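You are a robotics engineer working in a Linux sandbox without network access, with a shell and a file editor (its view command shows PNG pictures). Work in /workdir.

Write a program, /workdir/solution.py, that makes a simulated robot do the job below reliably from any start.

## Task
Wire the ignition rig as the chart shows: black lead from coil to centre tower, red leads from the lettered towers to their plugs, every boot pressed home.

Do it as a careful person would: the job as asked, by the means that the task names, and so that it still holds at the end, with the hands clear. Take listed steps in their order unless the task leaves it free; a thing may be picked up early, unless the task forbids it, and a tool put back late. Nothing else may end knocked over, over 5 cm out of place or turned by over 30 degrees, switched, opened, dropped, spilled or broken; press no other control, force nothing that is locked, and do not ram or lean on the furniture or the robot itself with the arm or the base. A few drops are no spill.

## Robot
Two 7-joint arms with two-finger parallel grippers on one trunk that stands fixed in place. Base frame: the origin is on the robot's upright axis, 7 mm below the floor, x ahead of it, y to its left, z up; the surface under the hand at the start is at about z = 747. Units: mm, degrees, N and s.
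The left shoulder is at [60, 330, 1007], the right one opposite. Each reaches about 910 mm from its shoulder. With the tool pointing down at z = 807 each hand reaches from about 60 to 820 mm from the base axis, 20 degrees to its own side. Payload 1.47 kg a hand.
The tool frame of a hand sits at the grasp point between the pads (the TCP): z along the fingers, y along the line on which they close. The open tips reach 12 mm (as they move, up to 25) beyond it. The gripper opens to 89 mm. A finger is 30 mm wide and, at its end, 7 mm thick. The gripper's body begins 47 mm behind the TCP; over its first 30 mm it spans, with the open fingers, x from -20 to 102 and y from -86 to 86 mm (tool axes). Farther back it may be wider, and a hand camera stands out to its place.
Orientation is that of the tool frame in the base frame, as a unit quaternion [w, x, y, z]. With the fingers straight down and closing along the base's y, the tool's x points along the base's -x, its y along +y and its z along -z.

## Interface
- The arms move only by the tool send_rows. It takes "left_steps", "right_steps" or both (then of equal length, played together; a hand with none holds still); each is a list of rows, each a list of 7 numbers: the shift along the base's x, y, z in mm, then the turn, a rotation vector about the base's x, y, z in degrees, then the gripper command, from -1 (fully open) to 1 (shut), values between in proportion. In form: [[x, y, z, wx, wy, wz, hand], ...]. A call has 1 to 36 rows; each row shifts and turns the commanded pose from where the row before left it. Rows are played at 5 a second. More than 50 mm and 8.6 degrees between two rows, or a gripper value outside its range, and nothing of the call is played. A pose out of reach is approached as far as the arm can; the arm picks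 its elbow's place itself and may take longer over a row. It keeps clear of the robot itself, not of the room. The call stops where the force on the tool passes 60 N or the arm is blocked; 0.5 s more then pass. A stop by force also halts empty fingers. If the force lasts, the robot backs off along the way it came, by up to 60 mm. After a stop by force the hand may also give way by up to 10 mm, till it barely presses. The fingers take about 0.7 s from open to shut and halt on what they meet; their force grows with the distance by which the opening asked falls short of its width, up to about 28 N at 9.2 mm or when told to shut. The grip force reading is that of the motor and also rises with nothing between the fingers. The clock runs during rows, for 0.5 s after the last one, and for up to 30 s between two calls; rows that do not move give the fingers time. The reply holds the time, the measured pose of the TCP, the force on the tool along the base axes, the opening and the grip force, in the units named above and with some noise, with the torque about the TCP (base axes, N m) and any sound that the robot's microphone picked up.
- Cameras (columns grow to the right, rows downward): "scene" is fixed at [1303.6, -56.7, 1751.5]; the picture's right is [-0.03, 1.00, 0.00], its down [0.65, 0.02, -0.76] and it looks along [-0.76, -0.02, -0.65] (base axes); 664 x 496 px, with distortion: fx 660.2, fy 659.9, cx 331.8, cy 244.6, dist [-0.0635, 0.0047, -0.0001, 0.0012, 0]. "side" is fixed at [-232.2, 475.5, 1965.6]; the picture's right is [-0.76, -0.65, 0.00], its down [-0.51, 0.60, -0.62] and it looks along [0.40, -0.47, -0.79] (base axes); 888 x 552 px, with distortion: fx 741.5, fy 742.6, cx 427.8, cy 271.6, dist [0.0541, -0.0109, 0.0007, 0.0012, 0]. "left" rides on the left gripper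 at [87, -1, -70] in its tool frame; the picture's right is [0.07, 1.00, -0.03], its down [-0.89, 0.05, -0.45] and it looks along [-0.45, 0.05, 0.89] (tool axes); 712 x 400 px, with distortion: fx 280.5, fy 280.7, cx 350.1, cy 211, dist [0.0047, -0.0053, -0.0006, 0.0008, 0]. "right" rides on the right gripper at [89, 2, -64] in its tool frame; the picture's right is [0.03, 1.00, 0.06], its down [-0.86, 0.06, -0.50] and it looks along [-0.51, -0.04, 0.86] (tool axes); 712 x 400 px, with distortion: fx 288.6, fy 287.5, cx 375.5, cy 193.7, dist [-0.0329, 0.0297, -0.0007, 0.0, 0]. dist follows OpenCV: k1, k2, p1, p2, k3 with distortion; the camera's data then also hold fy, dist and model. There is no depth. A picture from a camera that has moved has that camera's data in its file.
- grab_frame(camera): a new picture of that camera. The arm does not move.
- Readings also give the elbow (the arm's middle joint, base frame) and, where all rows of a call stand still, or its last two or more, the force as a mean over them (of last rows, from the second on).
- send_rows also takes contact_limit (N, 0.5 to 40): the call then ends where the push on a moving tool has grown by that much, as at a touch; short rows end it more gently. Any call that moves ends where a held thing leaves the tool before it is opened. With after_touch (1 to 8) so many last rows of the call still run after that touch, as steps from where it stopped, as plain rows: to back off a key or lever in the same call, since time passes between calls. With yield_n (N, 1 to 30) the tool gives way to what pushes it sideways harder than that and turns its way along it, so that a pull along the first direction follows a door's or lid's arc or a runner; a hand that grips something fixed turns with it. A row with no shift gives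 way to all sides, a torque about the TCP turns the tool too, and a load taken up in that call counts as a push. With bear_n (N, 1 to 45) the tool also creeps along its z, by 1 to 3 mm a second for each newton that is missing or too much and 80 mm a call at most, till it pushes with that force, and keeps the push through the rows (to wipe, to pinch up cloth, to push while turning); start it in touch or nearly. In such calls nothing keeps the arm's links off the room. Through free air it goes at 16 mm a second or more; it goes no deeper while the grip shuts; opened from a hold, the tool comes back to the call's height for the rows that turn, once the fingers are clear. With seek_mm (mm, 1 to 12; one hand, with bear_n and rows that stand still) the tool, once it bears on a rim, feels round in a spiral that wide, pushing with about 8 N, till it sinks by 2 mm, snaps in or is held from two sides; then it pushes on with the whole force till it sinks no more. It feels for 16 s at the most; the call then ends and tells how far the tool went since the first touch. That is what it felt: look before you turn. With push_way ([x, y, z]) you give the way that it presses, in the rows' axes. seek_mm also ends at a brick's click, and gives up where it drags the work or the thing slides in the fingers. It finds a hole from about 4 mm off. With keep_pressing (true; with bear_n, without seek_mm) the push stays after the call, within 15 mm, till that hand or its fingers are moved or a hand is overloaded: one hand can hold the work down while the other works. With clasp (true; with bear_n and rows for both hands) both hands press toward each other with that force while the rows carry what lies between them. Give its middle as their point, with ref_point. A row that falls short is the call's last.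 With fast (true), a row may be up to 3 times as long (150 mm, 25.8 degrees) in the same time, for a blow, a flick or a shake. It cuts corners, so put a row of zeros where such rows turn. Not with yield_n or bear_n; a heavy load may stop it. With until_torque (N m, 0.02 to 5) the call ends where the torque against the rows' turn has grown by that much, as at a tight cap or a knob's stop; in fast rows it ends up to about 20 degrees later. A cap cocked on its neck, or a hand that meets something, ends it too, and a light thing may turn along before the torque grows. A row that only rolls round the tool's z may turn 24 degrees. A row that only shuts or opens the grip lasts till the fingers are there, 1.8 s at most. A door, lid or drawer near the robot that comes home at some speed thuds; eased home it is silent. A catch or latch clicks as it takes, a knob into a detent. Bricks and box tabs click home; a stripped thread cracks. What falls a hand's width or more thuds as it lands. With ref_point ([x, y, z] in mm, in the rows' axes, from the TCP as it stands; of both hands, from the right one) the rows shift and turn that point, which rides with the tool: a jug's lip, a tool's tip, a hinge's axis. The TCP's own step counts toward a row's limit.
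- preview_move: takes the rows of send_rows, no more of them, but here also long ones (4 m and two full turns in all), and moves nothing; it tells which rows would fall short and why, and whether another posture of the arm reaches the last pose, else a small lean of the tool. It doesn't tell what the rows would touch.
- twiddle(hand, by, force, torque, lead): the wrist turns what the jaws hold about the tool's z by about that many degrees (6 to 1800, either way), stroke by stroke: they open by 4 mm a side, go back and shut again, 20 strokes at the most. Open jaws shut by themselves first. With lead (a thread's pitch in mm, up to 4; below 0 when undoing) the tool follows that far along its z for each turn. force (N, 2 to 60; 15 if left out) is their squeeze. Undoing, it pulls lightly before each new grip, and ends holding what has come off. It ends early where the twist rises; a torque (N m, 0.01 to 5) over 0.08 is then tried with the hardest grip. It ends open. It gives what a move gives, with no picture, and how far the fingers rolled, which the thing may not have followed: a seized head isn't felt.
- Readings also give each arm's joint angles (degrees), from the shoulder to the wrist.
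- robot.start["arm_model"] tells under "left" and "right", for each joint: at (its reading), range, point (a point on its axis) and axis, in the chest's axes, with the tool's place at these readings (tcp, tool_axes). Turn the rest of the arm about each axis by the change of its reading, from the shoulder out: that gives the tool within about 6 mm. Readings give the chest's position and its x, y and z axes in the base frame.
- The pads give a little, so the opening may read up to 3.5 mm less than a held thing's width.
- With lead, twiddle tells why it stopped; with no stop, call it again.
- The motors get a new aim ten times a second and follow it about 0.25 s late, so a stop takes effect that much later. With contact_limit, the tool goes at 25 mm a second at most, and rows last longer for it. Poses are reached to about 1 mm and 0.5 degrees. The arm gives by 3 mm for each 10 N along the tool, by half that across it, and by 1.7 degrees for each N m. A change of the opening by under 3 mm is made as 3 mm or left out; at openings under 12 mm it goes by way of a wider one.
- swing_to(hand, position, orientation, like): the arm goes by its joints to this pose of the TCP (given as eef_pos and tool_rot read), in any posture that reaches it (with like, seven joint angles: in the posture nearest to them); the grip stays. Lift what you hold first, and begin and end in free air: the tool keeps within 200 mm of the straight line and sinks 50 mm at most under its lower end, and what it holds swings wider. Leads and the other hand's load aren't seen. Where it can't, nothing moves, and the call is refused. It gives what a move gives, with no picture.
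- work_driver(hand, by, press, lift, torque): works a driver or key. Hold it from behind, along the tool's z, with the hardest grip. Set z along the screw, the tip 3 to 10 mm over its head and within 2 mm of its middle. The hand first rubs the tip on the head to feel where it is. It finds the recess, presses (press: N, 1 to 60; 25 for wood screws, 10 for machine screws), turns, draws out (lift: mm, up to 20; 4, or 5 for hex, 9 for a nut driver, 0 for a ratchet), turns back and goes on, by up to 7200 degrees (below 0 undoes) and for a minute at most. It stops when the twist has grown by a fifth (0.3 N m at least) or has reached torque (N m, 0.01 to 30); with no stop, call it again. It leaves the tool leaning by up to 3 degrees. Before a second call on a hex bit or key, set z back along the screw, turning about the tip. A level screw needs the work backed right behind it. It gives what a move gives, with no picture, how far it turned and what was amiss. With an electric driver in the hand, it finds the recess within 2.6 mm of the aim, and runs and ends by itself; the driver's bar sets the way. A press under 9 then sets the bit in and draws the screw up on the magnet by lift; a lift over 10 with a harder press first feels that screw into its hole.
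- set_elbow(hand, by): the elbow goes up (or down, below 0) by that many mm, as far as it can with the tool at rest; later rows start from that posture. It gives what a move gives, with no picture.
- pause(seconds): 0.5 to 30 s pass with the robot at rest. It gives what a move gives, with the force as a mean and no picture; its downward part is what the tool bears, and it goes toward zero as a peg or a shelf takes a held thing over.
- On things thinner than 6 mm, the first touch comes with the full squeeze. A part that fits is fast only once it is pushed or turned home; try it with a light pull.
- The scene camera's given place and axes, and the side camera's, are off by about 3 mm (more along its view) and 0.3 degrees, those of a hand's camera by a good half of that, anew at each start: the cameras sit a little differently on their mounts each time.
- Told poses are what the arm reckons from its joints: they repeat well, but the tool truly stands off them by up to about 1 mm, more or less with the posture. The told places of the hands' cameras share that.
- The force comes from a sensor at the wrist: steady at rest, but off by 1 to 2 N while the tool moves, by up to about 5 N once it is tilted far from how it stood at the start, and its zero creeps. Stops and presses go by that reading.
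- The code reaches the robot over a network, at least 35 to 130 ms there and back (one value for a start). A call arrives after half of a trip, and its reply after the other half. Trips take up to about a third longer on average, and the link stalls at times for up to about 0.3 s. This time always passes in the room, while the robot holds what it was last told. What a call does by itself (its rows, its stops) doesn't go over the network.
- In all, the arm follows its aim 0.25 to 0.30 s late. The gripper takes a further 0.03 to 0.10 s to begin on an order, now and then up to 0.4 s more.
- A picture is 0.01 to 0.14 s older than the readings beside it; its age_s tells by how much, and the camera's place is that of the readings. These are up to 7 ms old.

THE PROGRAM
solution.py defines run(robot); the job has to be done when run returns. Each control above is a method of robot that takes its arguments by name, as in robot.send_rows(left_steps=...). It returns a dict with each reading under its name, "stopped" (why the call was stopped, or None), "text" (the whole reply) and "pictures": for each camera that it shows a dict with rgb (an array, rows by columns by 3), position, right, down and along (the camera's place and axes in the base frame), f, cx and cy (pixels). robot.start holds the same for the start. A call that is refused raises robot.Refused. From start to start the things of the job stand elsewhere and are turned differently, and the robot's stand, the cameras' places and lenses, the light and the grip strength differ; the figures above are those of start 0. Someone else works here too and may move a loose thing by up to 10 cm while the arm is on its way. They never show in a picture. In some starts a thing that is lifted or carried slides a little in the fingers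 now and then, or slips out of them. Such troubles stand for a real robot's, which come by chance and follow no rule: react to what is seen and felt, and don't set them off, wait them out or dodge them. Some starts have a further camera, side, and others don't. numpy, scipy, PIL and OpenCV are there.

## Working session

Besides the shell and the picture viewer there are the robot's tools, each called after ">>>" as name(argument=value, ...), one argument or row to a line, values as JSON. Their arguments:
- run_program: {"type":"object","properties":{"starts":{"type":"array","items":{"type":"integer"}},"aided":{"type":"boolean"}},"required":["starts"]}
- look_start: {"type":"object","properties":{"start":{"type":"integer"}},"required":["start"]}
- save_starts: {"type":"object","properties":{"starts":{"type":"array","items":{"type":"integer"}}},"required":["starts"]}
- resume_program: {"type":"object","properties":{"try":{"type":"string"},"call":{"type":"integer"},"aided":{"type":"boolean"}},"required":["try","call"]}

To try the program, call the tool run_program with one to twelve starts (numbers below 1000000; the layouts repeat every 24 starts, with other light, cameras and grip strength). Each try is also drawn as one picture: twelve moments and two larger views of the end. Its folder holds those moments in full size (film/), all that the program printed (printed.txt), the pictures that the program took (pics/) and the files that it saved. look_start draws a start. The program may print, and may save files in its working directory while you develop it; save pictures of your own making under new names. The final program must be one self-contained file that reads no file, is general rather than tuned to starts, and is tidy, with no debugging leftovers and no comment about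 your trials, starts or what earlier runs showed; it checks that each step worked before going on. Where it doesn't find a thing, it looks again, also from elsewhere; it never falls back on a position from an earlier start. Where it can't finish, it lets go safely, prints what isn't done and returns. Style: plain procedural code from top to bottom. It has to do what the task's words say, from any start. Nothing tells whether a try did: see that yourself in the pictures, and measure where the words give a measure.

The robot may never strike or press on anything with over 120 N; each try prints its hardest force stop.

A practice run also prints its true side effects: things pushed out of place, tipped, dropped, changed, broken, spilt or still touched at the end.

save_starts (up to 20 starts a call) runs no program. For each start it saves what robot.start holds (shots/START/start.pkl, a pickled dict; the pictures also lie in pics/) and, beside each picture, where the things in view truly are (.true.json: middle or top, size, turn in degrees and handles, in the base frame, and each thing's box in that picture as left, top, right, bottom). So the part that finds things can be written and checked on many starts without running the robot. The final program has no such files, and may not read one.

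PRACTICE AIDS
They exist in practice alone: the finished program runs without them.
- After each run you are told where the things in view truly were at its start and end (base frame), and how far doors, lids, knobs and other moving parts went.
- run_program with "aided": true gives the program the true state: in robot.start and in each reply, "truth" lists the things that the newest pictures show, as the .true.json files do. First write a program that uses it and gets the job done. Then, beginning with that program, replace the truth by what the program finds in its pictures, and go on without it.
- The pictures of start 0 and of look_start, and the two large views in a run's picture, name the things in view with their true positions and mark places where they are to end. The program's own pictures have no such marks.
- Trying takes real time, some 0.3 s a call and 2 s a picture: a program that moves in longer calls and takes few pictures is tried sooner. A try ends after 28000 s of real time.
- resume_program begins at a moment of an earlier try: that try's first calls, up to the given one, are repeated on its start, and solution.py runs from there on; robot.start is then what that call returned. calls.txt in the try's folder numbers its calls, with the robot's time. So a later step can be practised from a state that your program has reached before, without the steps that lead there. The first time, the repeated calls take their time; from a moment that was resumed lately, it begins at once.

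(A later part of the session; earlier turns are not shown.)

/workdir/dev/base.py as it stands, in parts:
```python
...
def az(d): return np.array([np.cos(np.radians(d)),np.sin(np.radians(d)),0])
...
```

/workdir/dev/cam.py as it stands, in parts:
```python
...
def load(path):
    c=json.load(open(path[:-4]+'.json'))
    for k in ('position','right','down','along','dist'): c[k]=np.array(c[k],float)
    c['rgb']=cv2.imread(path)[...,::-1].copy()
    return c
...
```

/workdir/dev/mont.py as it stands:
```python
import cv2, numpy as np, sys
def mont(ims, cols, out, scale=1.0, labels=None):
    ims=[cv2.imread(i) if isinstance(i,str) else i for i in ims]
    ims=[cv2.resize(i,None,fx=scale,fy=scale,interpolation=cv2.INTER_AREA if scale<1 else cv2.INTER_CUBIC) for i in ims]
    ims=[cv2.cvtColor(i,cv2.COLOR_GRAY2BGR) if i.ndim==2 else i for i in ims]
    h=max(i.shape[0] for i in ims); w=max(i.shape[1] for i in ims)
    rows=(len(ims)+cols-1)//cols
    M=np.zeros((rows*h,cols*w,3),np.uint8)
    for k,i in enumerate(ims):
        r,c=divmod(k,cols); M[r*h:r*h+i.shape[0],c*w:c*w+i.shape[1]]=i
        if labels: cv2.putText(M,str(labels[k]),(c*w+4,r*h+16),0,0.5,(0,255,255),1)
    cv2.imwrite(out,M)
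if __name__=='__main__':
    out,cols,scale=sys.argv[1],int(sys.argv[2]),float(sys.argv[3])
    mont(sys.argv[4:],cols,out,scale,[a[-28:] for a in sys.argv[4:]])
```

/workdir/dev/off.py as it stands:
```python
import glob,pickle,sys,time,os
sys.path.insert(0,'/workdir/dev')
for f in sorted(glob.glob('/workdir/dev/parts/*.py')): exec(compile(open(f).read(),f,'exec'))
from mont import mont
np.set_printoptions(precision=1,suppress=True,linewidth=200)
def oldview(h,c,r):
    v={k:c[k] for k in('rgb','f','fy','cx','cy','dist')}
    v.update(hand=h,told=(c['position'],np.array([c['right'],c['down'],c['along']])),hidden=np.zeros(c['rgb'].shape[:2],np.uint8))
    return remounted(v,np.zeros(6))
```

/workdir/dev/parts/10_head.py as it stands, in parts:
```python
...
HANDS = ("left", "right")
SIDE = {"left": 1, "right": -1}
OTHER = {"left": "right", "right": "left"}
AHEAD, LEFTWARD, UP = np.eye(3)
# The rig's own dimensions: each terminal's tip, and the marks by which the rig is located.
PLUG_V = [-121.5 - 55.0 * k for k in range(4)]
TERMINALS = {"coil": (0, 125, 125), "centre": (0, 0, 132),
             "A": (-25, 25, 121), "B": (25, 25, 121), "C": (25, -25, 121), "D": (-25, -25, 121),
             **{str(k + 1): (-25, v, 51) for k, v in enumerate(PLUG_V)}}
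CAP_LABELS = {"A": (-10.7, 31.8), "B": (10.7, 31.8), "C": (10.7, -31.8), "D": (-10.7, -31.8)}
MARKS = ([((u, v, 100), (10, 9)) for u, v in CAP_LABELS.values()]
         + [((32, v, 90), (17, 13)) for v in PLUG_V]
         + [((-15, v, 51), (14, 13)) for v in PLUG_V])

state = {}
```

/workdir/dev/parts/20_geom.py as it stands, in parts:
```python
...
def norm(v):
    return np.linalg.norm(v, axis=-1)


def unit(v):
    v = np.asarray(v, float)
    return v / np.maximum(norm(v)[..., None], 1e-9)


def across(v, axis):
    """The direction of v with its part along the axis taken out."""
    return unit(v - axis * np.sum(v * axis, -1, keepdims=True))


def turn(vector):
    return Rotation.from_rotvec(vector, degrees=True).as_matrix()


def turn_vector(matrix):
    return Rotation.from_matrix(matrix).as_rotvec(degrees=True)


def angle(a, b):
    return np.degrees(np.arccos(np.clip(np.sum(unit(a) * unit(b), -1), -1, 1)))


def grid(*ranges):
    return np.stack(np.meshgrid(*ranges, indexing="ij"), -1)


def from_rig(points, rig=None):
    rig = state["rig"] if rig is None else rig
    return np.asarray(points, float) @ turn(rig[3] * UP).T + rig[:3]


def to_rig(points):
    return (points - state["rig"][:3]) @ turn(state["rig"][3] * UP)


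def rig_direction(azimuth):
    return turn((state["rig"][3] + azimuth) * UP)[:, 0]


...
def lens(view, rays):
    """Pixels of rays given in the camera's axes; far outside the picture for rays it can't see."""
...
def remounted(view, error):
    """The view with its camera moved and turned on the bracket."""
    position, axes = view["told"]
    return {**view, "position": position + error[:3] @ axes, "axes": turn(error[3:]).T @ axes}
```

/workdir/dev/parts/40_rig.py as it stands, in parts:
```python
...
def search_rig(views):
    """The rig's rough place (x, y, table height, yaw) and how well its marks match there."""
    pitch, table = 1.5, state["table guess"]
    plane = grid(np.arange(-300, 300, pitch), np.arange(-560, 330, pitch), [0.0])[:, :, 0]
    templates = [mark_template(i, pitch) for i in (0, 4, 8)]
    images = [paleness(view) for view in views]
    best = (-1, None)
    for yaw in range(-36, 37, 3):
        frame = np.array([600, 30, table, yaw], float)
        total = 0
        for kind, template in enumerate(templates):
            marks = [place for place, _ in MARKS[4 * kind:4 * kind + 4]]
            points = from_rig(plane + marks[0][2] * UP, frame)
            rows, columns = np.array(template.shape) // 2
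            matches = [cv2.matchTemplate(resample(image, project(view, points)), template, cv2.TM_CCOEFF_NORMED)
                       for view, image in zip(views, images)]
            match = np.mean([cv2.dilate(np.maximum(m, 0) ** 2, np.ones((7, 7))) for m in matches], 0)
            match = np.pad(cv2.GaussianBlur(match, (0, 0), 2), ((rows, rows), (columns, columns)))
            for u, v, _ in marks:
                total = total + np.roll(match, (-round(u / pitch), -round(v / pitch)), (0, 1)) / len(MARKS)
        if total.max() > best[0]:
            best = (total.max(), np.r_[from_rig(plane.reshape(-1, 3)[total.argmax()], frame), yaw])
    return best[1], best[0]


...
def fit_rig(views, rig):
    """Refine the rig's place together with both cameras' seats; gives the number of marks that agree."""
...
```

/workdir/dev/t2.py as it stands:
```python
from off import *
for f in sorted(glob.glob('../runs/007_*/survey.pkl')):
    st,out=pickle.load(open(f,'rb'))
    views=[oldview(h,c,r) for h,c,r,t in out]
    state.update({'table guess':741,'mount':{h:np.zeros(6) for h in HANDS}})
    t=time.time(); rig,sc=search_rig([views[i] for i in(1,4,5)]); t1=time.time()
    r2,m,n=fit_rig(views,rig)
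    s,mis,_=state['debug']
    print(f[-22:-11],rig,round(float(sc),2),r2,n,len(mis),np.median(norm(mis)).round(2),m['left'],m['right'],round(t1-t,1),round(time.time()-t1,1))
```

View /workdir/v/b.png

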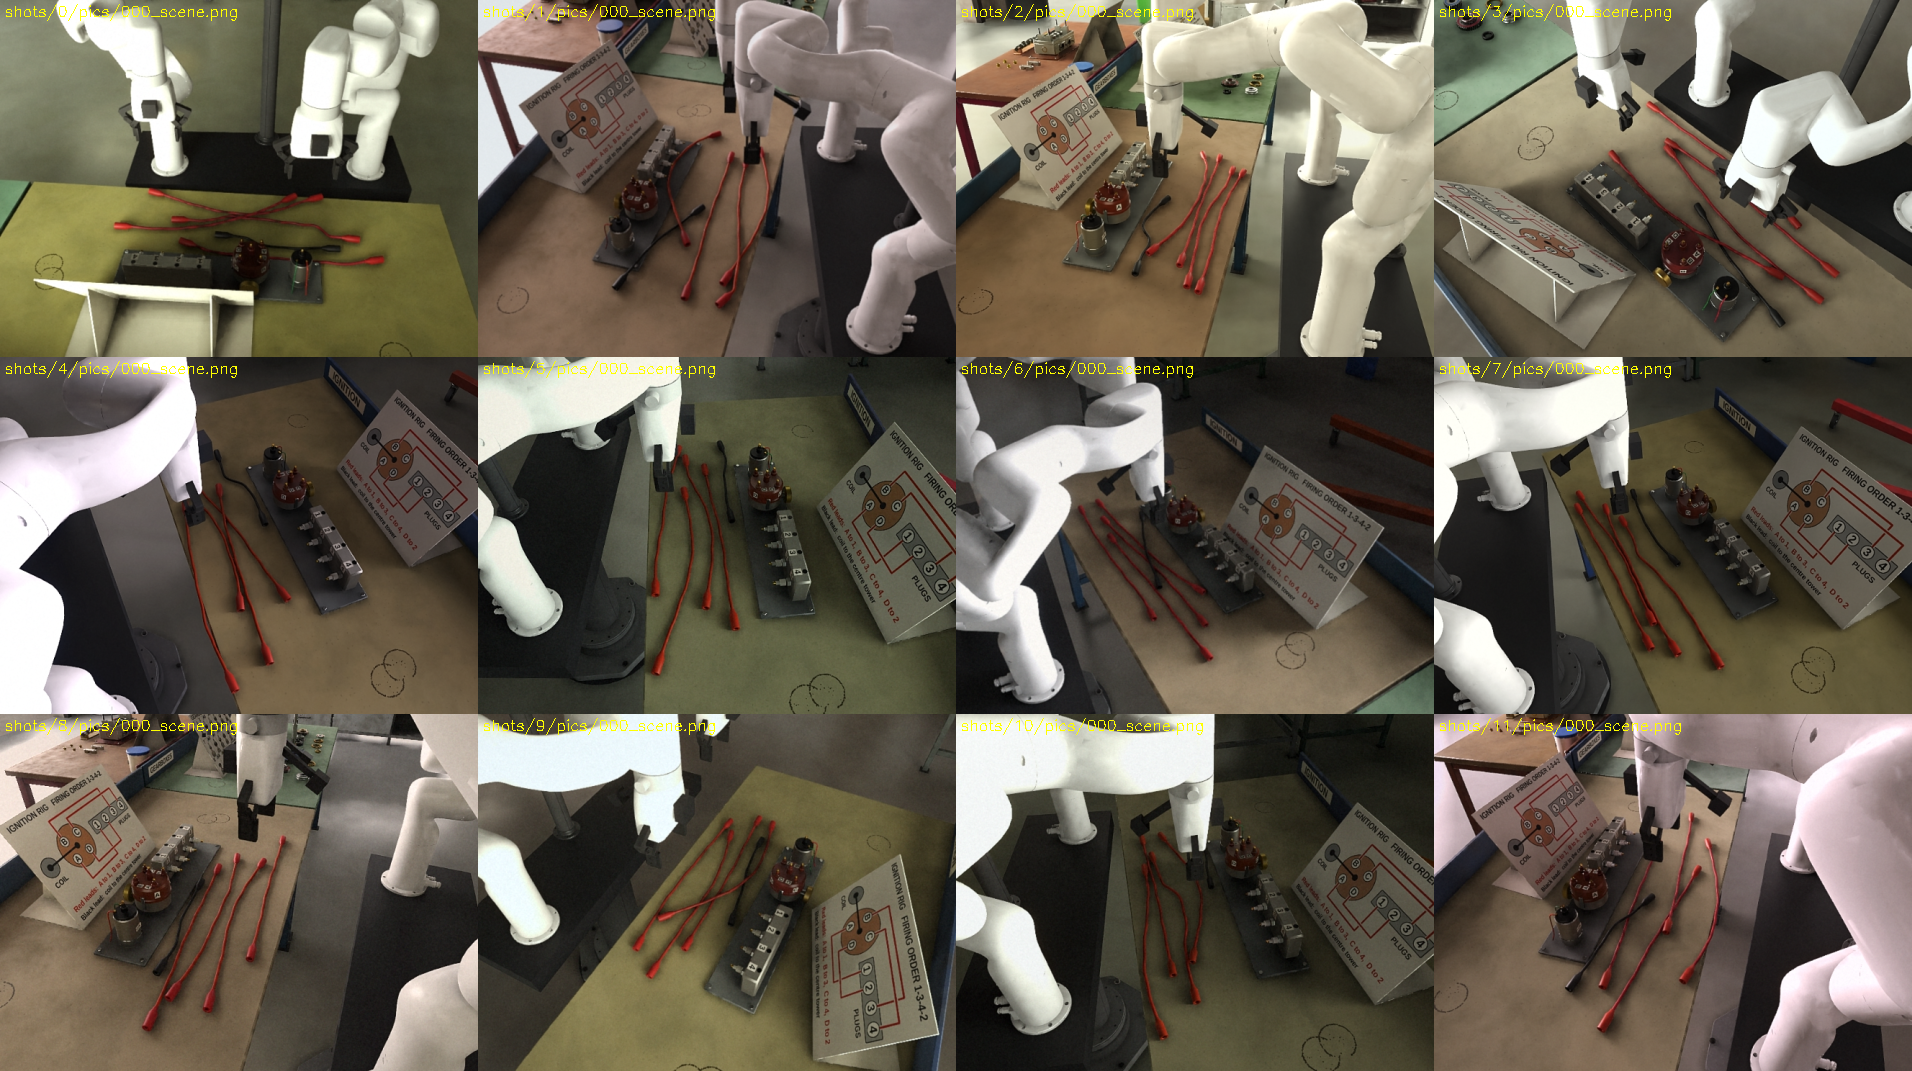

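```bash
cd /workdir/dev; python3 - <<'E'
import re
s=open('parts/10_head.py').read()
s=s.replace('-121.5 - 55.0','-125.0 - 55.0').replace('(-25, v, 51)','(-25, v, 52)').replace('(u, v, 100)','(u, v, 101.7)').replace('((-15, v, 51)','((-16, v, 52)')
open('parts/10_head.py','w').write(s)
E
cat > parts/30_arm.py <<'E'
# ---------------------------------------------------------------- the arms' reach and room

def forward(hand, joints):
    """Tool positions, tool axes, joint places and joint axes for rows of joint angles."""
    model = state["model"][hand]
    axes, shift, places, directions = np.eye(3)[None], state["chest"] + 0 * joints[:, :3], [], []
    for point, axis, change in zip(np.array(model["point"]), unit(model["axis"]), (joints - model["at"]).T):
        places.append(axes @ point + shift)
        axes = axes @ turn(change[:, None] * axis)
        shift = places[-1] - axes @ point
        directions.append(axes @ axis)
    return (axes @ model["tcp"] + shift, axes @ np.transpose(model["tool_axes"]),
            np.stack(places, 1), np.stack(directions, 1))


def inverse(hand, positions, axes, joints, firmness=1.0):
    """Joint angles for these poses, searched from the given ones, and their strain: infinite out of reach."""
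    low, high = np.transpose(state["model"][hand]["range"])
    high = np.minimum(high, [175, 118, 175, 158, 175, 178, 175])
    weights = np.repeat([0.2, firmness], 3)
    for _ in range(45):
        position, tool, places, directions = forward(hand, joints)
        error = np.c_[positions - position, turn_vector(axes @ tool.transpose(0, 2, 1))] * weights
        effect = np.dstack([np.radians(np.cross(directions, position[:, None] - places)), directions]) * weights
        excess = joints - np.clip(joints, low + 22, high - 22)
        swivel = np.eye(7)[2]
        stiffness = 0.002 + 0.0005 * swivel + 0.005 * (excess != 0)
        pull = (effect @ error[..., None])[..., 0] - 0.0005 * swivel * joints - 0.005 * excess
        step = np.linalg.solve(effect @ effect.transpose(0, 2, 1) + stiffness[:, None] * np.eye(7), pull[..., None])[..., 0]
        joints = np.clip(joints + step / np.maximum(1, abs(step).max(1, keepdims=True) / 20), low + 8, high - 8)
    strain = (joints[:, 2] / 60) ** 2 + np.sum((excess / 10) ** 2, 1)
    return joints, np.where(norm(error) < 0.5, strain, np.inf)


def postures(hand, positions, axes):
    """Every way found to reach the poses: the pose's index, the joint angles and the strain."""
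    wrists = ((0, 80, 0), (-40, 70, 130), (40, 70, -130), (80, 50, 70), (-80, 50, -70), (0, -30, 150), (0, -30, -150))
    index = np.repeat(np.arange(len(positions)), len(wrists))
    seeds = np.tile([(20.0 * SIDE[hand], 10, 0, 100, *wrist) for wrist in wrists], (len(positions), 1))
    joints, strain = inverse(hand, positions[index], axes[index], seeds)
    good = np.flatnonzero(np.isfinite(strain))
    good = good[np.unique(np.c_[index, np.round(joints / 20)][good], axis=0, return_index=True)[1]]
    return index[good], joints[good], strain[good]


def hand_boxes(hand, opening):
    """The hand as boxes (lower and upper corner) in the tool frame, to be mirrored in y."""
    half = opening / 2
    end = np.sqrt(55 ** 2 - (half - 9) ** 2) - 30
    eye, camera_axes = state["camera"][hand]
    x, _, z = eye - 18 * camera_axes[2]
    return np.array([[(-15, half, end - 39), (15, half + 7, end)],
                     [(-9, half + 7, end - 42), (9, half + 14, end - 10)],
                     [(-14, half + 3, -50), (14, half + 19, end - 38)],
                     [(-11, 0 if opening < 30 else half, end - 80), (11, half + 36, end - 50)],
                     [(-9, half + 36, end - 90), (9, half + 53, end - 61)],
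                     [(-24, 0, -90), (24, 50, -47)],
                     [(-56, 0, -125), (90, 16, -88)],
                     [(x - 21, 0, z - 21), (x + 21, 21, z + 21)],
                     [(-38, 0, -200), (38, 48, -90)],
                     [(-50, 0, -295), (50, 50, -200)]], np.float32)


def box_corners(boxes):
    return np.where(np.array(list(itertools.product((0, 1), repeat=3)), bool), boxes[:, 1:], boxes[:, :1])


def clearance(hand, opening, positions, axes, balls):
    """For each pose, the least gap between the hand and the balls (x, y, z, radius)."""
    boxes, gaps = hand_boxes(hand, opening), []
    for position, tool in zip(positions, axes):
        local = ((balls[:, :3] - position) @ tool).astype(np.float32)
        local[:, 1] = abs(local[:, 1])
        near = np.all(abs(local - (30, 0, -135)) < np.add((130, 130, 200), balls[:, 3:]), 1)
        beyond = np.maximum(boxes[:, :1] - local[near], local[near] - boxes[:, 1:])
        gaps.append(np.min(norm(np.maximum(beyond, 0)) - balls[near, 3], initial=40))
    return np.array(gaps)


def table_clearance(hand, opening, positions, axes):
    corners = box_corners(hand_boxes(hand, opening)).reshape(-1, 3)
    return positions[:, 2] + np.min(axes[:, 2] @ np.r_[corners, corners * (1, -1, 1)].T, 1) - state["rig"][2]


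def rod(start, end, radius):
    """Balls that fill a rod."""
    points = np.linspace(start, end, int(norm(np.subtract(end, start)) / radius * 1.5) + 2)
    return np.c_[points, np.full(len(points), radius)]


def arm_balls(hand):
    places = forward(hand, reading(hand, "joint angles")[None])[2][0]
    position, axes = tool_pose(hand)
    eye, camera_axes = state["camera"][hand]
    links = [(places[0] - 270 * UP, places[0], 70), (places[0], places[2], 70), (places[2], places[3], 70),
             (places[3], places[4], 70), (places[4], position - 247 * axes[:, 2], 60)]
    parts = [((0, 0, -247), (0, 0, -85), 52), ((0, -50, -50), (0, 50, -50), 25), ((0, 0, -40), (0, 0, 5), 24),
             ((40, 0, -130), eye - 18 * camera_axes[2], 27)]
    return np.vstack([rod(*link) for link in links]
                     + [rod(position + axes @ start, position + axes @ end, radius) for start, end, radius in parts])


def rig_balls():
    """The rig, and the room behind it that the chart may take."""
    parts = [rod((0, 125, 20), (0, 125, 82), 29), rod((31, -108, 73), (31, -306, 73), 20)]
    parts += [rod((u, 185, 3), (u, -350, 3), 3) for u in (-62, -50)]
    for rim in turn(np.arange(0, 360, 15)[:, None] * UP)[:, 0]:
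        parts.append(rod(rim * 40 + 10 * UP, rim * 36 + 92 * UP, 11))
    for name, tip in TERMINALS.items():
        inward = AHEAD if name.isdigit() else -UP
        parts += [rod(tip + 3 * inward, tip + 15 * inward, 4), rod(tip + 20 * inward, tip + 35 * inward, 8)]
    parts += [rod((125 + z / 4, 0, z), (125 + z / 4, -480, z), 40) for z in range(20, 280, 40)]
    balls = np.vstack(parts)
    return np.c_[from_rig(balls[:, :3]), balls[:, 3]]


# ---------------------------------------------------------------- moving

def call(control, **arguments):
    reply = getattr(state["robot"], control)(**arguments)
    log(control, arguments, reply)  #DEBUG
    state["reading"] = reply
    state["heard"] += str(reply.get("heard", ""))
    return reply["stopped"]


def reading(hand, name):
    return np.array(state["reading"][f"{hand}_{name}"], float)


def tool_pose(hand):
    return reading(hand, "eef_pos"), Rotation.from_quat(np.roll(reading(hand, "tool_rot"), -1)).as_matrix()


def slide(hand, shift=(0, 0, 0), rotation=(0, 0, 0), pace=25.0, rest=0, **options):
    """A straight move at up to pace mm a row, then rows of rest; gives why it was stopped, if it was."""
    count = int(np.clip(np.ceil(max(norm(shift) / pace, norm(rotation) / 7)), 1, 36 - rest))
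    grip = [state["grip"][hand]]
    rows = [(np.r_[shift, rotation] / count).tolist() + grip] * count + [[0] * 6 + grip] * rest
    return call("send_rows", **{f"{hand}_steps": rows}, **options)


def slide_to(hand, position, axes, **options):
    here, tool = tool_pose(hand)
    return slide(hand, position - here, turn_vector(axes @ tool.T), **options)


def set_opening(hand, width):
    state["grip"][hand] = float(np.interp(width, (0, 21.5, 44.7, 88.7), (1, 0.5, 0, -1)))
    slide(hand)


def swing(hand, position, axes, joints):
    stopped = call("swing_to", hand=hand, position=position.tolist(), like=joints.tolist(),
                   orientation=np.roll(Rotation.from_matrix(axes).as_quat(), 1).tolist())
    if stopped:
        raise RuntimeError(f"the {hand} arm was stopped: {stopped}")


def travel(hand, position, axes, joints, height):
    """Go to a pose in short swings: up to this height over the table, across, and down."""
    ends = np.array([reading(hand, "joint angles"), joints])
    places, tools = forward(hand, ends)[:2]
    raised = np.maximum(places, (-np.inf, -np.inf, state["rig"][2] + height))
    tops = inverse(hand, raised, tools, ends, firmness=0.3)[0]
    hops = int(max(norm(raised[1] - raised[0]) / 220, abs(tops[1] - tops[0]).max() / 60)) + 1
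    way = np.linspace(*tops, hops + 1)
    way = inverse(hand, np.linspace(*raised, hops + 1), forward(hand, way)[1], way, firmness=0.1)[0]
    climbs = raised[:, 2] - places[:, 2] > 20
    for stop in way[1 - climbs[0]:hops + climbs[1]]:
        place, tool = forward(hand, stop[None])[:2]
        swing(hand, place[0], tool[0], stop)
    swing(hand, position, axes, joints)


def free_height():
    """The height at which an empty hand clears the rig and the leads that arch over it."""
    return 310 if state["wired"].keys() - set("1234") else 200


def park(hand):
    position = np.array([330.0, SIDE[hand] * 490, 1070])
    if norm(position - reading(hand, "eef_pos")) > 20:
        axes = turn(SIDE[hand] * 30 * UP) @ turn(-12 * LEFTWARD) @ np.diag([1, -1, -1])
        joints = inverse(hand, position, axes, np.array([[0.0, 0, 0, 110, 0, 80, 0]]))[0][0]
        travel(hand, position, axes, joints, free_height())


E
cat > parts/60_plan.py <<'E'
# ---------------------------------------------------------------- choosing grips

def seat_of(terminal):
    """The boot (mouth, axis) as it sits when pressed home on this terminal."""
    axis = rig_direction(0) if terminal.isdigit() else -UP
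    return np.array([from_rig(TERMINALS[terminal]) + SEAT_DEPTH * axis, axis])


def boot_balls(boot, stub=0):
    mouth, axis = boot
    return np.r_[rod(mouth - 7 * axis, mouth - 32 * axis, 9.5), rod(mouth - 40 * axis, mouth - (47 + stub) * axis, 5)]


def obstacles(hand, terminal=None):
    """What this hand must not touch, apart from the boot on this terminal."""
    shoulder = state["chest"] + state["model"][hand]["point"][0]
    return np.vstack([rig_balls(), arm_balls(OTHER[hand]) + (0, 0, 0, 10), rod(shoulder - 270 * UP, shoulder, 95)]
                     + [boot_balls(seat_of(name), 45) for name in state["wired"] if name != terminal])


def holding_pose(boot, sides, lean):
    """Tool poses that hold a boot, coming from these sides, with this angle between fingers and boot."""
    (mouth, axis), cos, sin = boot, np.cos(np.radians(lean)), np.sin(np.radians(lean))
    x, z = axis * sin - sides * cos, axis * cos + sides * sin
    corner = mouth - axis * (30 * sin + 1) + 7 * sides
    return corner + 15 * x - 25 * z, np.stack([x, np.cross(z, x), z], -1)


def holds(hand, boot, lean, opening, solid, loose):
    """The ways to hold a boot at this lean: their sides, joint angles and costs."""
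    first = across(-UP if abs(boot[1][2]) < 0.99 else rig_direction(0), boot[1])
    sides = turn(np.arange(0, 360, 7.5)[:, None] * boot[1]) @ first
    positions, axes = holding_pose(boot, sides, lean)
    floor = table_clearance(hand, opening, positions, axes)
    gap = np.minimum(*[clearance(hand, opening, positions - back * axes[..., 2], axes, solid) for back in (0, 25)])
    soft = clearance(hand, opening, positions, axes, loose)
    costs = (np.maximum(12 - gap, 0) / 6) ** 2 + np.maximum(1 - floor, 0) + np.maximum(4 - soft, 0) / 4
    free = np.flatnonzero((gap > -3) & (floor > -5))
    if not len(free):
        return sides[:0], np.zeros((0, 7)), costs[:0]
    index, joints, strain = postures(hand, positions[free], axes[free])
    links = forward(hand, joints)[2][:, 3:5] if len(index) else np.zeros((0, 2, 3))
    links = np.concatenate([links, links.mean(1, keepdims=True)], 1)
    room = np.minimum(links[..., 2] - state["rig"][2], np.min(norm(links[:, :, None] - solid[:, :3]) - solid[:, 3], -1))
    clear = room.min(1) > 75
    return sides[free[index]][clear], joints[clear], (costs[free[index]] + strain)[clear]


E
sed -i 's/^state = {}/SEAT_DEPTH = 15\n\nstate = {}/' parts/10_head.py
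cat > t4.py <<'E'
from off import *
st=pickle.load(open('../shots/2/start.pkl','rb'))
st0,out=pickle.load(open('../runs/007_start4/survey.pkl','rb'))
def cam(st,h):
    state['reading']=st; p,R=tool_pose(h); c=st['pictures'][h]
    return (c['position']-p)@R,np.array([c['right'],c['down'],c['along']])@R
state.update(model=st['arm_model'],chest=np.array(st['chest position']),camera={h:cam(st,h) for h in HANDS})
state['reading']={**{k:v for k,v in out[0][2].items() if k.startswith('right')},**{k:v for k,v in out[5][2].items() if k.startswith('left')}}
none=np.zeros((0,4))
for rig in [(536,-50,747,-3),(618,16,735,-3.5),(699,62,740,12.5),(700,22,740,-7),(550,96,740,-1),(648,1,740,-14)]:
    state['rig']=np.array(rig,float); state['wired']={}; print(rig)
    for t in ['coil','centre','1','4','C','B','D','A']:
        o=[];t0=time.time()
        for h in HANDS:
            sol=obstacles(h)
            for lean in ((90,) if t.isdigit() else (45,55,65)):
                s,q,c=holds(h,seat_of(t),lean,25,sol,none)
                if len(c):
                    i=c.argmin(); az=np.degrees(np.arctan2(s[:,1],s[:,0]))-rig[3]
                    o.append(f'{h[0]}{lean}: {c[i]:.1f}@{az[i]:.0f}'+(f' {q[i].astype(int)}' if t in 'BC' and lean!=55 else ''))
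        print('  ',t,*o,round(time.time()-t0,1)); state['wired'][t]=1
E
python3 t4.py; python3 t2.py
```

```text
(536, -50, 747, -3)
   coil l45: 1.1@-158 l55: 1.7@-67 l65: 2.2@-67 r45: 1.1@22 r55: 1.7@-60 r65: 2.2@-53 0.5
   centre l45: 0.3@-22 l55: 0.3@-135 l65: 0.7@-135 r45: 0.3@112 r55: 0.3@60 r65: 0.7@-30 0.4
   1 l90: 1.0@90 r90: 1.0@90 0.1
   4 l90: 1.0@-90 r90: 1.0@90 0.1
   C l45: 1.5@60 [ 55  56   0  53 -40  90 -60] l55: 1.2@60 l65: 5.3@-120 [17 53  0 67 60 88 55] r45: 1.5@60 [ 22   8   0 131  88  23  66] r55: 1.2@60 r65: 5.3@68 [ 11  13   0 133 106  49  35] 0.3
   B l45: 0.3@-128 [18 47  0 68 41 85 56] l55: 0.5@-135 l65: 1.1@-135 [ 13  75   0  29  54 112  59] r45: 5.3@-30 [ 46  23   0 109 -57  55 -62] r55: 5.3@-30 r65: 5.3@-30 [ 52  29   0 108 -75  69 -45] 0.2
   D l45: 0.3@60 l55: 0.5@45 l65: 1.0@-15 r45: 0.3@60 r55: 0.7@45 r65: 1.0@-15 0.4
   A l45: 0.3@-53 l55: 0.5@-45 l65: 1.0@15 r45: 0.3@-53 r55: 0.5@-45 r65: 1.1@-45 0.3
(618, 16, 735, -3.5)
   coil l45: 1.1@8 l55: 1.7@-30 l65: 2.2@-52 r45: 1.1@8 r55: 1.7@8 r65: 2.2@8 0.5
   centre l45: 0.3@-45 l55: 0.3@-38 l65: 0.7@68 r45: 0.3@60 r55: 0.3@53 r65: 0.7@-45 0.4
   1 l90: 1.0@90 r90: 1.0@-90 0.1
   4 l90: 1.0@-90 r90: 1.0@4 0.1
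   C l45: 1.5@60 [ 46  56   0  56 -44  82 -65] l55: 1.2@60 l65: 5.3@30 [ 47  39   0  95 -81  61 -50] r45: 1.5@60 [  11   40    0   88 -114  -33  -96] r55: 1.2@60 r65: 5.3@68 [ 17  28   0 112 108  43  41] 0.3
   B l45: 3.3@-120 [10 61  0 45 40 93 61] l55: 3.3@-120 l65: 5.6@-30 [  41   39  -26  126  -22  -54 -156] r45: 5.3@-30 [ 45  43   0  79 -53  60 -71] r55: 5.3@-30 r65: 5.3@-30 [ 50  48   0  79 -73  70 -55] 0.2
   D l45: 0.3@60 l55: 0.5@45 l65: 1.0@-15 r45: 0.3@60 r55: 0.5@45 r65: 1.0@-15 0.4
   A l45: 0.3@-52 l55: 0.5@-45 l65: 1.0@15 r45: 0.3@-52 r55: 0.5@-45 r65: 1.0@15 0.3
(699, 62, 740, 12.5)
   coil l45: 1.1@-38 l55: 1.7@8 l65: 2.2@45 r45: 1.1@-15 r55: 1.7@-15 r65: 2.2@-15 0.4
   centre l45: 0.3@-45 l55: 0.3@52 l65: 0.7@45 r45: 0.3@-30 r55: 0.3@-30 r65: 0.7@-30 0.4
   1 l90: 2.4@-90 r90: 1.0@-90 0.1
   4 r90: 1.0@-90 0.1
   C l45: 3.7@45 [ 38  75   0  21 -44  88 -80] l55: 3.5@45 l65: 5.3@30 [ 40  55   0  67 -71  71 -61] r45: 1.5@60 [21 46  0 76 57 40 89] r55: 1.2@60 r65: 5.3@30 [ 28  40   0  89 137  19  34] 0.3
   B l45: 3.3@-120 [ 3 70  0 30 43 91 72] l55: 5.4@-30 l65: 5.6@-30 [  2  42  25 118  15 -46 155] r45: 5.3@-30 [ 42  53   0  63 -52  50 -89] r55: 5.3@-30 r65: 5.3@-30 [ 45  54   0  69 -81  54 -64] 0.2
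   D l45: 0.3@52 l55: 0.5@45 l65: 1.0@-15 r45: 0.3@60 r55: 0.5@45 r65: 1.0@-15 0.4
   A l45: 0.3@-30 l55: 0.5@-45 l65: 1.0@15 r45: 0.3@-30 r55: 0.5@-45 r65: 1.1@-45 0.3
(700, 22, 740, -7)
   coil l45: 1.1@-15 l55: 1.7@-38 l65: 2.2@-53 r45: 1.1@-7 r55: 1.7@-7 r65: 2.2@-7 0.4
   centre l45: 0.3@-38 l55: 0.3@60 l65: 0.7@30 r45: 0.3@112 r55: 0.3@45 r65: 0.7@-38 0.4
   1 l90: 1.0@-90 r90: 1.0@-90 0.1
   4 r90: 1.0@-90 0.1
   C l45: 2.3@53 [ 40  62   0  45 -47  74 -79] l55: 2.1@53 l65: 5.3@30 [ 40  46   0  83 -85  54 -57] r45: 1.5@60 [23 36  0 94 68 21 91] r55: 1.2@60 r65: 5.3@68 [ 17  38   0  95 104  39  50] 0.2
   B l45: 5.3@-30 [25 34  0 98 73  8 98] l55: 5.3@-30 l65: 5.3@-30 [ 21  34   0 100 141  23  29] r45: 5.3@-30 [ 42  64   0  44 -47  69 -84] r55: 5.3@-30 r65: 5.3@-30 [ 46  67   0  47 -69  74 -69] 0.2
   D l45: 0.3@60 l55: 0.5@45 l65: 1.2@-30 r45: 0.3@30 r55: 0.5@45 r65: 1.0@-15 0.4
   A l45: 0.3@-45 l55: 0.5@-45 l65: 1.0@15 r45: 0.3@-38 r55: 0.6@-38 r65: 1.0@15 0.3
(550, 96, 740, -1)
   coil l45: 1.1@-172 l55: 1.7@-150 l65: 2.2@-142 r45: 1.1@22 r55: 1.7@15 r65: 2.2@-22 0.5
   centre l45: 0.3@-45 l55: 0.3@-142 l65: 0.7@-142 r45: 0.3@112 r55: 0.3@60 r65: 0.7@-45 0.4
   1 l90: 1.0@90 r90: 1.0@90 0.1
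   4 l90: 1.0@90 r90: 1.0@90 0.1
   C l45: 1.5@60 [ 44  33   0  93 -45  73 -54] l55: 1.2@60 l65: 4.1@68 [ 49  49   0  76 -54  94 -46] r45: 1.5@60 [ 38  22   0 113  88  14  76] r55: 1.2@60 r65: 5.3@68 [ 29  24   0 117 119  38  36] 0.3
   B l45: 0.3@-135 [ 5 47  0 67 33 96 44] l55: 0.5@-135 l65: 1.1@-135 [  1  67   0  43  45 116  47] r45: 5.3@-30 [ 55  45   0  74 -50  67 -69] r55: 5.3@-30 r65: 5.3@-30 [ 60  52   0  72 -68  77 -57] 0.2
   D l45: 0.3@30 l55: 0.5@45 l65: 1.3@38 r45: 0.3@30 r55: 0.6@52 r65: 1.0@-15 0.4
   A l45: 0.3@-30 l55: 1.0@-45 l65: 1.3@22 r45: 0.3@-53 r55: 0.5@-45 r65: 1.0@15 0.3
(648, 1, 740, -14)
   coil l45: 1.1@22 l55: 1.7@38 l65: 2.2@53 r45: 1.1@8 r55: 1.7@8 r65: 2.2@8 0.4
   centre l45: 0.3@-45 l55: 0.3@-45 l65: 0.7@22 r45: 0.3@45 r55: 0.3@-45 r65: 0.7@-45 0.4
   1 l90: 1.0@90 r90: 1.0@-90 0.1
   4 l90: 1.0@-90 r90: 1.0@90 0.1
   C l45: 1.5@60 [ 45  54   0  59 -47  74 -71] l55: 1.2@60 l65: 4.1@68 [ 51  81   0  21 -61  97 -72] r45: 1.5@60 [ 27  26   0 108  84  13  82] r55: 1.2@60 r65: 5.3@30 [  27   26    0  112 -153   25  -19] 0.3
   B l45: 5.3@-30 [ 28  28   0 105  82  11  86] l55: 5.3@-30 l65: 5.3@-30 [ 23  28   0 109 137  28  30] r45: 5.3@-30 [ 43  53   0  62 -48  71 -72] r55: 5.3@-30 r65: 5.3@-30 [ 48  59   0  60 -66  80 -61] 0.2
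   D l45: 0.3@30 l55: 0.5@45 l65: 1.2@-30 r45: 0.3@30 r55: 0.6@53 r65: 1.0@-15 0.4
   A l45: 0.3@-38 l55: 0.5@-45 l65: 1.0@15 r45: 0.3@-45 r55: 0.5@-45 r65: 1.0@15 0.3
/007_start0 [532.7 -51.1 741.   -3. ] 0.56 [536.8 -49.  747.4  -3.4] 63 65 1.13 [ 0.5  0.2  2.6  0.4  0.1 -0. ] [-0.1  0.7  1.1  0.4  0.1 -0. ] 2.9 0.6
/007_start1 [651.    0.3 741.  -15. ] 0.57 [648.8   2.7 748.3 -13.9] 41 42 0.8 [-0.1 -0.7  0.3 -0.  -0.1  0. ] [-1.  -0.1 -0.5  0.1  0.  -0.1] 2.8 0.5
007_start13 [580.9  20.9 741.   -6. ] 0.55 [584.7  21.4 744.1  -7.3] 51 53 0.76 [ 0.1 -0.4 -0.5  0.3 -0.  -0.1] [0.1 0.8 5.4 0.1 0.  0. ] 2.8 0.5
007_start15 [547.5  98.5 741.    0. ] 0.62 [548.9  98.6 739.8  -0.8] 72 72 0.83 [0.6 0.2 1.1 0.1 0.1 0.1] [0.2 0.9 0.5 0.2 0.  0. ] 2.7 0.6
007_start16 [697.7  61.  741.   12. ] 0.43 [699.4  62.3 736.8  12.3] 24 24 0.73 [ 0.5  0.9  1.  -0.  -0.   0. ] [-0.4 -0.9  0.3  0.1 -0.1  0. ] 3.0 0.4
007_start18 [699.1  40.2 741.   -6. ] 0.58 [697.   39.2 733.9  -4.7] 41 41 0.51 [-0.5  0.6  2.6 -0.1 -0.1  0. ] [ 1.  -1.2 -2.4 -0.   0.4 -0.2] 2.8 0.5
007_start21 [554.2  15.4 741.   -3. ] 0.53 [554.6  14.8 735.3  -4.6] 64 64 0.48 [-0.7 -0.5  4.7 -0.   0.1  0.2] [ 1.8  1.8  0.3 -0.1  0.   0.1] 2.8 0.6
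/007_start4 [700.4  23.5 741.   -6. ] 0.64 [701.1  23.2 748.7  -6.9] 39 41 0.83 [ 0.6  0.4 -0.9  0.2  0.1 -0.1] [-0.7 -0.8  0.3  0.1  0.1 -0. ] 2.8 0.5
/007_start6 [590.6  33.  741.    6. ] 0.63 [589.8  34.1 732.8   5.9] 60 60 0.43 [ 0.4  2.5 -0.1 -0.  -0.1  0.1] [-0.3 -1.6  1.1  0.1 -0.  -0.3] 2.7 0.5
```

```bash
cd /workdir/dev; cat >> parts/60_plan.py <<'E'
def swept_angle(hand, starts, ends):
    """How far the tool turns on the way from each of these postures to each of those."""
    way = np.linspace(*np.broadcast_arrays(starts[:, None], ends[None]), 7)
    axes = forward(hand, way.reshape(-1, 7))[1].reshape(way.shape[:3] + (9,))
    return np.degrees(np.arccos(np.clip((np.sum(axes[1:] * axes[:-1], -1) - 1) / 2, -1, 1))).sum(0)


def plan_grip(hands, boot, terminal, loose):
    """The best way to take this boot and set it on the terminal, or None."""
    seat, plans = seat_of(terminal), []
    liked = -UP if terminal.isdigit() else rig_direction(APPROACH[terminal])
    for hand in hands:
        solid = obstacles(hand)
        for lean, awkward in ((85, 0), (70, 1)) if terminal.isdigit() else ((45, 0), (55, 0.5), (68, 2)):
            sides, joints, costs = holds(hand, boot, lean, TAKE_OPENING, solid, loose)
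            end_sides, end_joints, end_costs = holds(hand, seat, lean, 22, solid, loose[:0])
            if len(costs) and len(end_costs):
                total = (costs[:, None] + end_costs + (angle(end_sides, liked) / 30) ** 2 + awkward
                         + (swept_angle(hand, joints, end_joints) / 130) ** 2)
                i, j = np.unravel_index(total.argmin(), total.shape)
                plans.append({"cost": total[i, j], "hand": hand, "lean": lean, "side": sides[i], "joints": joints[i],
                              "terminal": terminal, "end side": end_sides[j], "end joints": end_joints[j]})
    return min(plans, key=lambda plan: plan["cost"], default=None)


E
cat > parts/35_look.py <<'E'
# ---------------------------------------------------------------- looking

def fill_hull(mask, view, points, margin=0):
    local = (points - view["position"]) @ view["axes"].T
    local[:, 2] = np.maximum(local[:, 2], norm(local[:, :2]) / 1.9)
    pixels = lens(view, local)
    pixels = pixels[pixels[:, 0] > -1e3]
    if len(pixels) > 2:
        hull = cv2.convexHull(np.round(pixels).astype(np.int32))
        cv2.fillConvexPoly(mask, hull, 1)
        cv2.polylines(mask, [hull], True, 1, 2 * margin + 1)


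def hidden_by_robot(view):
    """Where a hand camera's picture shows its own fingers or the other arm."""
    hand, mask = view["hand"], np.zeros(view["rgb"].shape[:2], np.uint8)
    position, axes = tool_pose(hand)
    for corners in box_corners(hand_boxes(hand, reading(hand, "grip_width"))[:6]):
        for mirror in (1, -1):
            fill_hull(mask, view, position + (corners * (1, mirror, 1)) @ axes.T, 9)
    globe = unit(grid(*[[-1, -0.4, 0.4, 1]] * 3).reshape(-1, 3))
    for ball in arm_balls(OTHER[hand]):
        if angle(ball[:3] - view["position"], view["axes"][2]) < 70:
            fill_hull(mask, view, ball[:3] + ball[3] * globe)
    return mask


def grab(hand):
    reply = state["robot"].grab_frame(camera=hand)
    picture = reply["pictures"][hand]
    view = {key: picture[key] for key in ("rgb", "f", "cx", "cy")}
    view.update(hand=hand, fy=picture.get("fy", picture["f"]), dist=picture.get("dist", np.zeros(5)),
                told=(picture["position"], np.array([picture[key] for key in ("right", "down", "along")])))
    view = remounted(view, state["mount"][hand])
    view["hidden"] = hidden_by_robot(view)
    log_view(view, reply)  #DEBUG
    return view


def look(hand, eye, target, yaw=0):
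    """Pictures (one, or none if the place is out of reach) of the target from about this place."""
    seat, camera_axes = state["camera"][hand]
    shoulder = state["chest"] + state["model"][hand]["point"][0]
    pulls, turns = grid(np.arange(0, 200, 35), np.arange(-45, 46, 15)).reshape(-1, 2).T
    eyes = eye + pulls[:, None] * across(shoulder - eye, UP)
    along = unit(target - eyes)
    down = across(-turn((yaw + turns)[:, None] * UP)[..., 0], along)
    axes = np.stack([np.cross(down, along), down, along], -1) @ camera_axes
    positions = eyes - axes @ seat
    index, joints, strain = postures(hand, positions, axes)
    costs = strain + (pulls / 25 + (turns / 20) ** 2)[index] + norm(joints - reading(hand, "joint angles")) / 100
    costs += 1000 * (clearance(hand, 89, positions, axes, obstacles(hand))[index] < 25)
    if costs.min(initial=1000) >= 1000:
        return []
    best = costs.argmin()
    travel(hand, positions[index[best]], axes[index[best]], joints[best], free_height())
    if reading(hand, "grip_width") < 80:
        set_opening(hand, 89)
    return [grab(hand)]


E
cat > parts/70_hands.py <<'E'
# ---------------------------------------------------------------- taking and seating boots

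def take(plan, boot):
    hand = plan["hand"]
    position, axes = holding_pose(boot, plan["side"], plan["lean"])
    above = position - 30 * plan["side"] - 55 * axes[:, 2]
    travel(hand, above + 40 * axes[:, 1], axes, inverse(hand, above, axes, plan["joints"][None])[0][0], free_height())
    set_opening(hand, 89)
    views = [grab(hand)]
    slide(hand, -80 * axes[:, 1], rest=1)
    views.append(grab(hand))
    slide_to(hand, position - 35 * plan["side"], axes, rest=1)
    views.append(grab(hand))
    boot = close_boot(views, boot)
    side = across(plan["side"], boot[1])
    position, axes = holding_pose(boot, side, plan["lean"])
    set_opening(hand, TAKE_OPENING)
    slide_to(hand, position - 25 * side, axes)
    slide_to(hand, position, axes, pace=6, rest=2)
    set_opening(hand, 0)
    grab(hand)
    slide(hand, -40 * side, pace=10)
    grab(hand)
    if not 13 < reading(hand, "grip_width") < 21:
        raise RuntimeError("the fingers missed the boot")


def seat_boot(plan):
    hand, terminal, side = plan["hand"], plan["terminal"], plan["end side"]
    axis = seat_of(terminal)[1]
    home, axes = holding_pose(seat_of(terminal), side, plan["lean"])
    hover = home - (SEAT_DEPTH + 12) * axis
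    entry = hover - (50 if terminal.isdigit() else 90) * side - 8 * axis
    travel(hand, entry, axes, inverse(hand, entry, axes, plan["end joints"][None])[0][0], entry[2] - state["rig"][2])
    grab(hand)
    slide_to(hand, hover, axes, pace=12, rest=2)
    grab(hand)
    zero = reading(hand, "force")
    state["heard"] = ""
    slide_to(hand, home, axes, pace=2.5, contact_limit=8)
    print("depth", terminal, (tool_pose(hand)[0] - home) @ axis + SEAT_DEPTH, to_rig(tool_pose(hand)[0]) - to_rig(home))
    start, sent, turned = tool_pose(hand), np.zeros(3), np.zeros(3)
    for _ in range(14):
        force = reading(hand, "force") - zero
        print("  push", to_rig(tool_pose(hand)[0]) - to_rig(home), force, turn_vector(tool_pose(hand)[1] @ axes.T), reading(hand, "moment") * 10, state["heard"])
        if "snap" in state["heard"] or -force @ axis > 46:
            break
        shift, rotation = 3 * axis + 0.2 * (force - axis * (force @ axis)), turn_vector(axes @ tool_pose(hand)[1].T)
        slide(hand, shift, rotation, rest=2)
        sent, turned = sent + shift, turned + rotation
    slide(hand, tool_pose(hand)[0] - start[0] - sent - 2 * axis, turn_vector(axes @ start[1].T) - turned, pace=5, rest=2)
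    print("  relaxed", to_rig(tool_pose(hand)[0]) - to_rig(home), reading(hand, "force") - zero, turn_vector(tool_pose(hand)[1] @ axes.T))
    grab(hand)
    state["wired"][terminal] = plan
    set_opening(hand, reading(hand, "grip_width") + 7)
    slide(hand, -20 * side - 10 * axes[:, 2], pace=8)
    slide(hand, -30 * side - 70 * axes[:, 2], pace=15)
    grab(hand)
    print("  heard", state["heard"])


E
cat > parts/80_run.py <<'E'
# ---------------------------------------------------------------- the job

def begin(robot):
    start = robot.start
    state.update(robot=robot, reading=start, model=start["arm_model"], chest=np.array(start["chest position"]),
                 heard="", wired={}, camera={}, grip=dict.fromkeys(HANDS, -1), mount=dict.fromkeys(HANDS, np.zeros(6)),
                 rig=np.array([650, 0, 741, 0], float))
    for hand in HANDS:
        picture = robot.grab_frame(camera=hand)["pictures"][hand]
        position, axes = tool_pose(hand)
        state["camera"][hand] = ((picture["position"] - position) @ axes,
                                 np.array([picture[key] for key in ("right", "down", "along")]) @ axes)


def locate_rig():
    table = state["rig"][2]
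    park("right")
    views = look("left", np.array([640, 40, table + 390]), np.array([580, 20, table]))
    park("left")
    for y in (-300, -80):
        views += look("right", np.array([630, y, table + 390]), np.array([570, 0.7 * y, table]))
    state["rig"], score = search_rig(views)
    for hand in ("right", "left"):
        for eye, target, yaw in (((-20, -200, 300), (10, -170, 70), -40), ((-150, -60, 290), (0, -60, 80), 0),
                                 ((0, 10, 300), (0, -30, 90), 40), ((-10, -20, 300), (0, -40, 90), -45)):
            views += look(hand, from_rig(eye), from_rig(target), state["rig"][3] + yaw)
        park(hand)
    state["rig"], state["mount"], count = fit_rig(views, state["rig"])
    print("rig", state["rig"], score, count, state["mount"])


def run(robot):
    begin(robot)
    locate_rig()
    aided_job()
E
sed -i 's/state\["table guess"\]/state["rig"][2]/' parts/40_rig.py
sed -i 's/^SEAT_DEPTH = 15/SEAT_DEPTH = 15\nTAKE_OPENING = 33\nAPPROACH = {"coil": -60, "centre": 50, "A": -45, "B": -35, "C": 45, "D": -25}/' parts/10_head.py
cat > debug.py <<'E'

# ---------------------------------------------------------------- development only
import pickle, traceback, time
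np.set_printoptions(precision=1, suppress=True, linewidth=220)
LOG = {"views": [], "calls": [], "notes": []}
def log(control, arguments, reply):
    hand = arguments.get("hand") or ("left" if "left_steps" in arguments else "right")
    rows = arguments.get(hand + "_steps")
    what = np.sum(rows, 0)[:6] if rows else np.array(arguments.get("like", []))
    LOG["calls"].append(f"{len(LOG['calls']) + len(LOG['views']) + 3} t={reply['clock']} {control} {hand} {what} "
                        f"{ {k: v for k, v in arguments.items() if k in ('contact_limit', 'bear_n', 'seek_mm')} } -> {reply[hand + '_eef_pos']} F{reply[hand + '_force']} "
                        f"w{reply[hand + '_grip_width']} q{np.array(reply[hand + '_joint angles']).astype(int)} {reply['stopped'] or ''} {reply.get('heard', '')}")
    if reply.get("heard") not in (None, "snap") or (reply["stopped"] and "contact_limit" not in arguments):
        print("   !!", LOG["calls"][-1])
def log_view(view, reply):
    view["index"] = len(LOG["views"])
    view["call"] = len(LOG["calls"]) + len(LOG["views"]) + 3
    view["truth"] = reply.get("truth")
    view["tool"] = tool_pose(view["hand"])
    view["width"] = reading(view["hand"], "grip_width")
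    view["where"] = "/".join(f.name for f in traceback.extract_stack()[-5:-2])
    view["wired"] = list(state["wired"])
    LOG["views"].append({**view, "rgb": None, "hidden": cv2.imencode(".png", view["hidden"])[1]})
def note(kind, *data):
    LOG["notes"].append((kind, len(LOG["views"]), *data))
plain_run = run
def run(robot):
    try:
        plain_run(robot)
    except Exception:
        print(traceback.format_exc())
    print("END clock", state["reading"]["clock"], "cpu", round(time.process_time()), "wired", list(state["wired"]))
    LOG["state"] = {k: v for k, v in state.items() if k in ("rig", "mount", "model", "chest", "camera", "wired", "size", "offset")}
    pickle.dump(LOG, open("log.pkl", "wb"))
    open("moves.txt", "w").write("\n".join(LOG["calls"]))
    print(" " * 3000)
E
cat > aided.py <<'E'

def truth_leads(views):
    leads = []
    for view in views:
        things = view["truth"]
        for t in things:
            if "corners" in t and "lead" in t["name"]:
                ends = np.unique(np.array(t["corners"]), axis=0)
                for b in things:
                    if "boot" in b["name"] and b["name"][:3] == t["name"][:3]:
                        c = np.array(b["centre"]); d = norm(ends - c)
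                        if abs(d.min() - b["size"][2] * 0.455) < 3:
                            a = unit(c - ends[d.argmin()])
                            leads.append((t["name"][:3], np.array([c + a * b["size"][2] / 2, a]), np.array(t["corners"])))
    out = []
    for l in leads[::-1]:
        if all(norm(l[1][0] - o[1][0]) > 6 for o in out):
            out.append(l)
    return out
def close_boot(views, boot):
    return min([l[1] for l in truth_leads(views)] or [boot], key=lambda b: norm(b[0] - boot[0]))
def survey(hand):
    park(OTHER[hand])
    views = []
    for eye, target in (((-60, 170, 400), (-140, 150, 0)), ((-270, 150, 400), (-230, 130, 0)),
                        ((-270, -180, 400), (-230, -170, 0)), ((-60, -200, 400), (-140, -190, 0)))[::-SIDE[hand]]:
        views += look(hand, from_rig(eye), from_rig(target), state["rig"][3])
    return truth_leads(views)
def loose_of(leads, boot):
    return np.vstack([boot_balls(l[1], 40) for l in leads if l[1] is not boot])
def show(plan):
    print("plan", plan and {k: v for k, v in plan.items()})
def aided_job():
    leads = survey("left")
    boot = max([l[1] for l in leads if l[0] == "bla"], key=lambda b: b[0][1])
    first = plan_grip(["left"], boot, "coil", loose_of(leads, boot)); show(first)
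    take(first, boot)
    frame = turn(state["rig"][3] * UP)
    shown = np.array([from_rig((-170, 130, 210)), frame @ unit((0, 0.5, -0.87))])
    position, axes = holding_pose(shown, across(-UP, shown[1]), first["lean"])
    travel("left", position, axes, inverse("left", position, axes, first["joints"][None])[0][0], 150)
    views = []
    for eye in ((-260, -160, 380), (-90, -170, 380)):
        views += look("right", from_rig(eye), from_rig((-170, -90, 120)), state["rig"][3])
    boot = min([l[1] for l in truth_leads(views) if l[0] == "bla"], key=lambda b: b[0][1])
    print("dangling", to_rig(boot[0]), boot[1])
    second = plan_grip(["right"], boot, "centre", np.zeros((0, 4))); show(second)
    take(second, boot)
    seat_boot(first)
    park("left")
    seat_boot(second)
    for plug in "1234":
        leads = survey("right")
        free = [l for l in leads if l[0] == "red" and l[1][1][1] < -0.3 and min(norm(l[2] - seat_of(p)[0] + 43 * seat_of(p)[1]).min() for p in "1234") > 15]
        boot = max(free, key=lambda l: to_rig(l[2])[:, 0].mean())[1]
        plan = plan_grip(["right"], boot, plug, loose_of(leads, boot)); show(plan)
        take(plan, boot)
        seat_boot(plan)
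    for tower, plug in ("C4", "B3", "D2", "A1"):
        leads = survey("left")
        free = [l for l in leads if l[0] == "red" and min(norm(l[1][0] - seat_of(p)[0]) for p in state["wired"]) > 20]
        boot = min(free, key=lambda l: norm(l[2] - seat_of(plug)[0] + 43 * seat_of(plug)[1]).min())[1]
        plan = plan_grip(HANDS, boot, tower, loose_of(leads, boot)); show(plan)
        park(OTHER[plan["hand"]])
        take(plan, boot)
        seat_boot(plan)
    survey("left")
    park("left")
E
cat > build.sh <<'E'
#!/bin/bash
cd /workdir/dev
case $1 in
 aided) cat parts/*.py aided.py debug.py > ../solution.py;;
 debug) cat parts/*.py debug.py > ../solution.py;;
 final) cat parts/*.py | grep -v '#DEBUG' > ../solution.py;;
esac
python3 -m pyflakes ../solution.py 2>/dev/null || python3 -m py_compile ../solution.py
wc -l ../solution.py
E
chmod +x build.sh; ./build.sh aided
```

```text
725 ../solution.py
```

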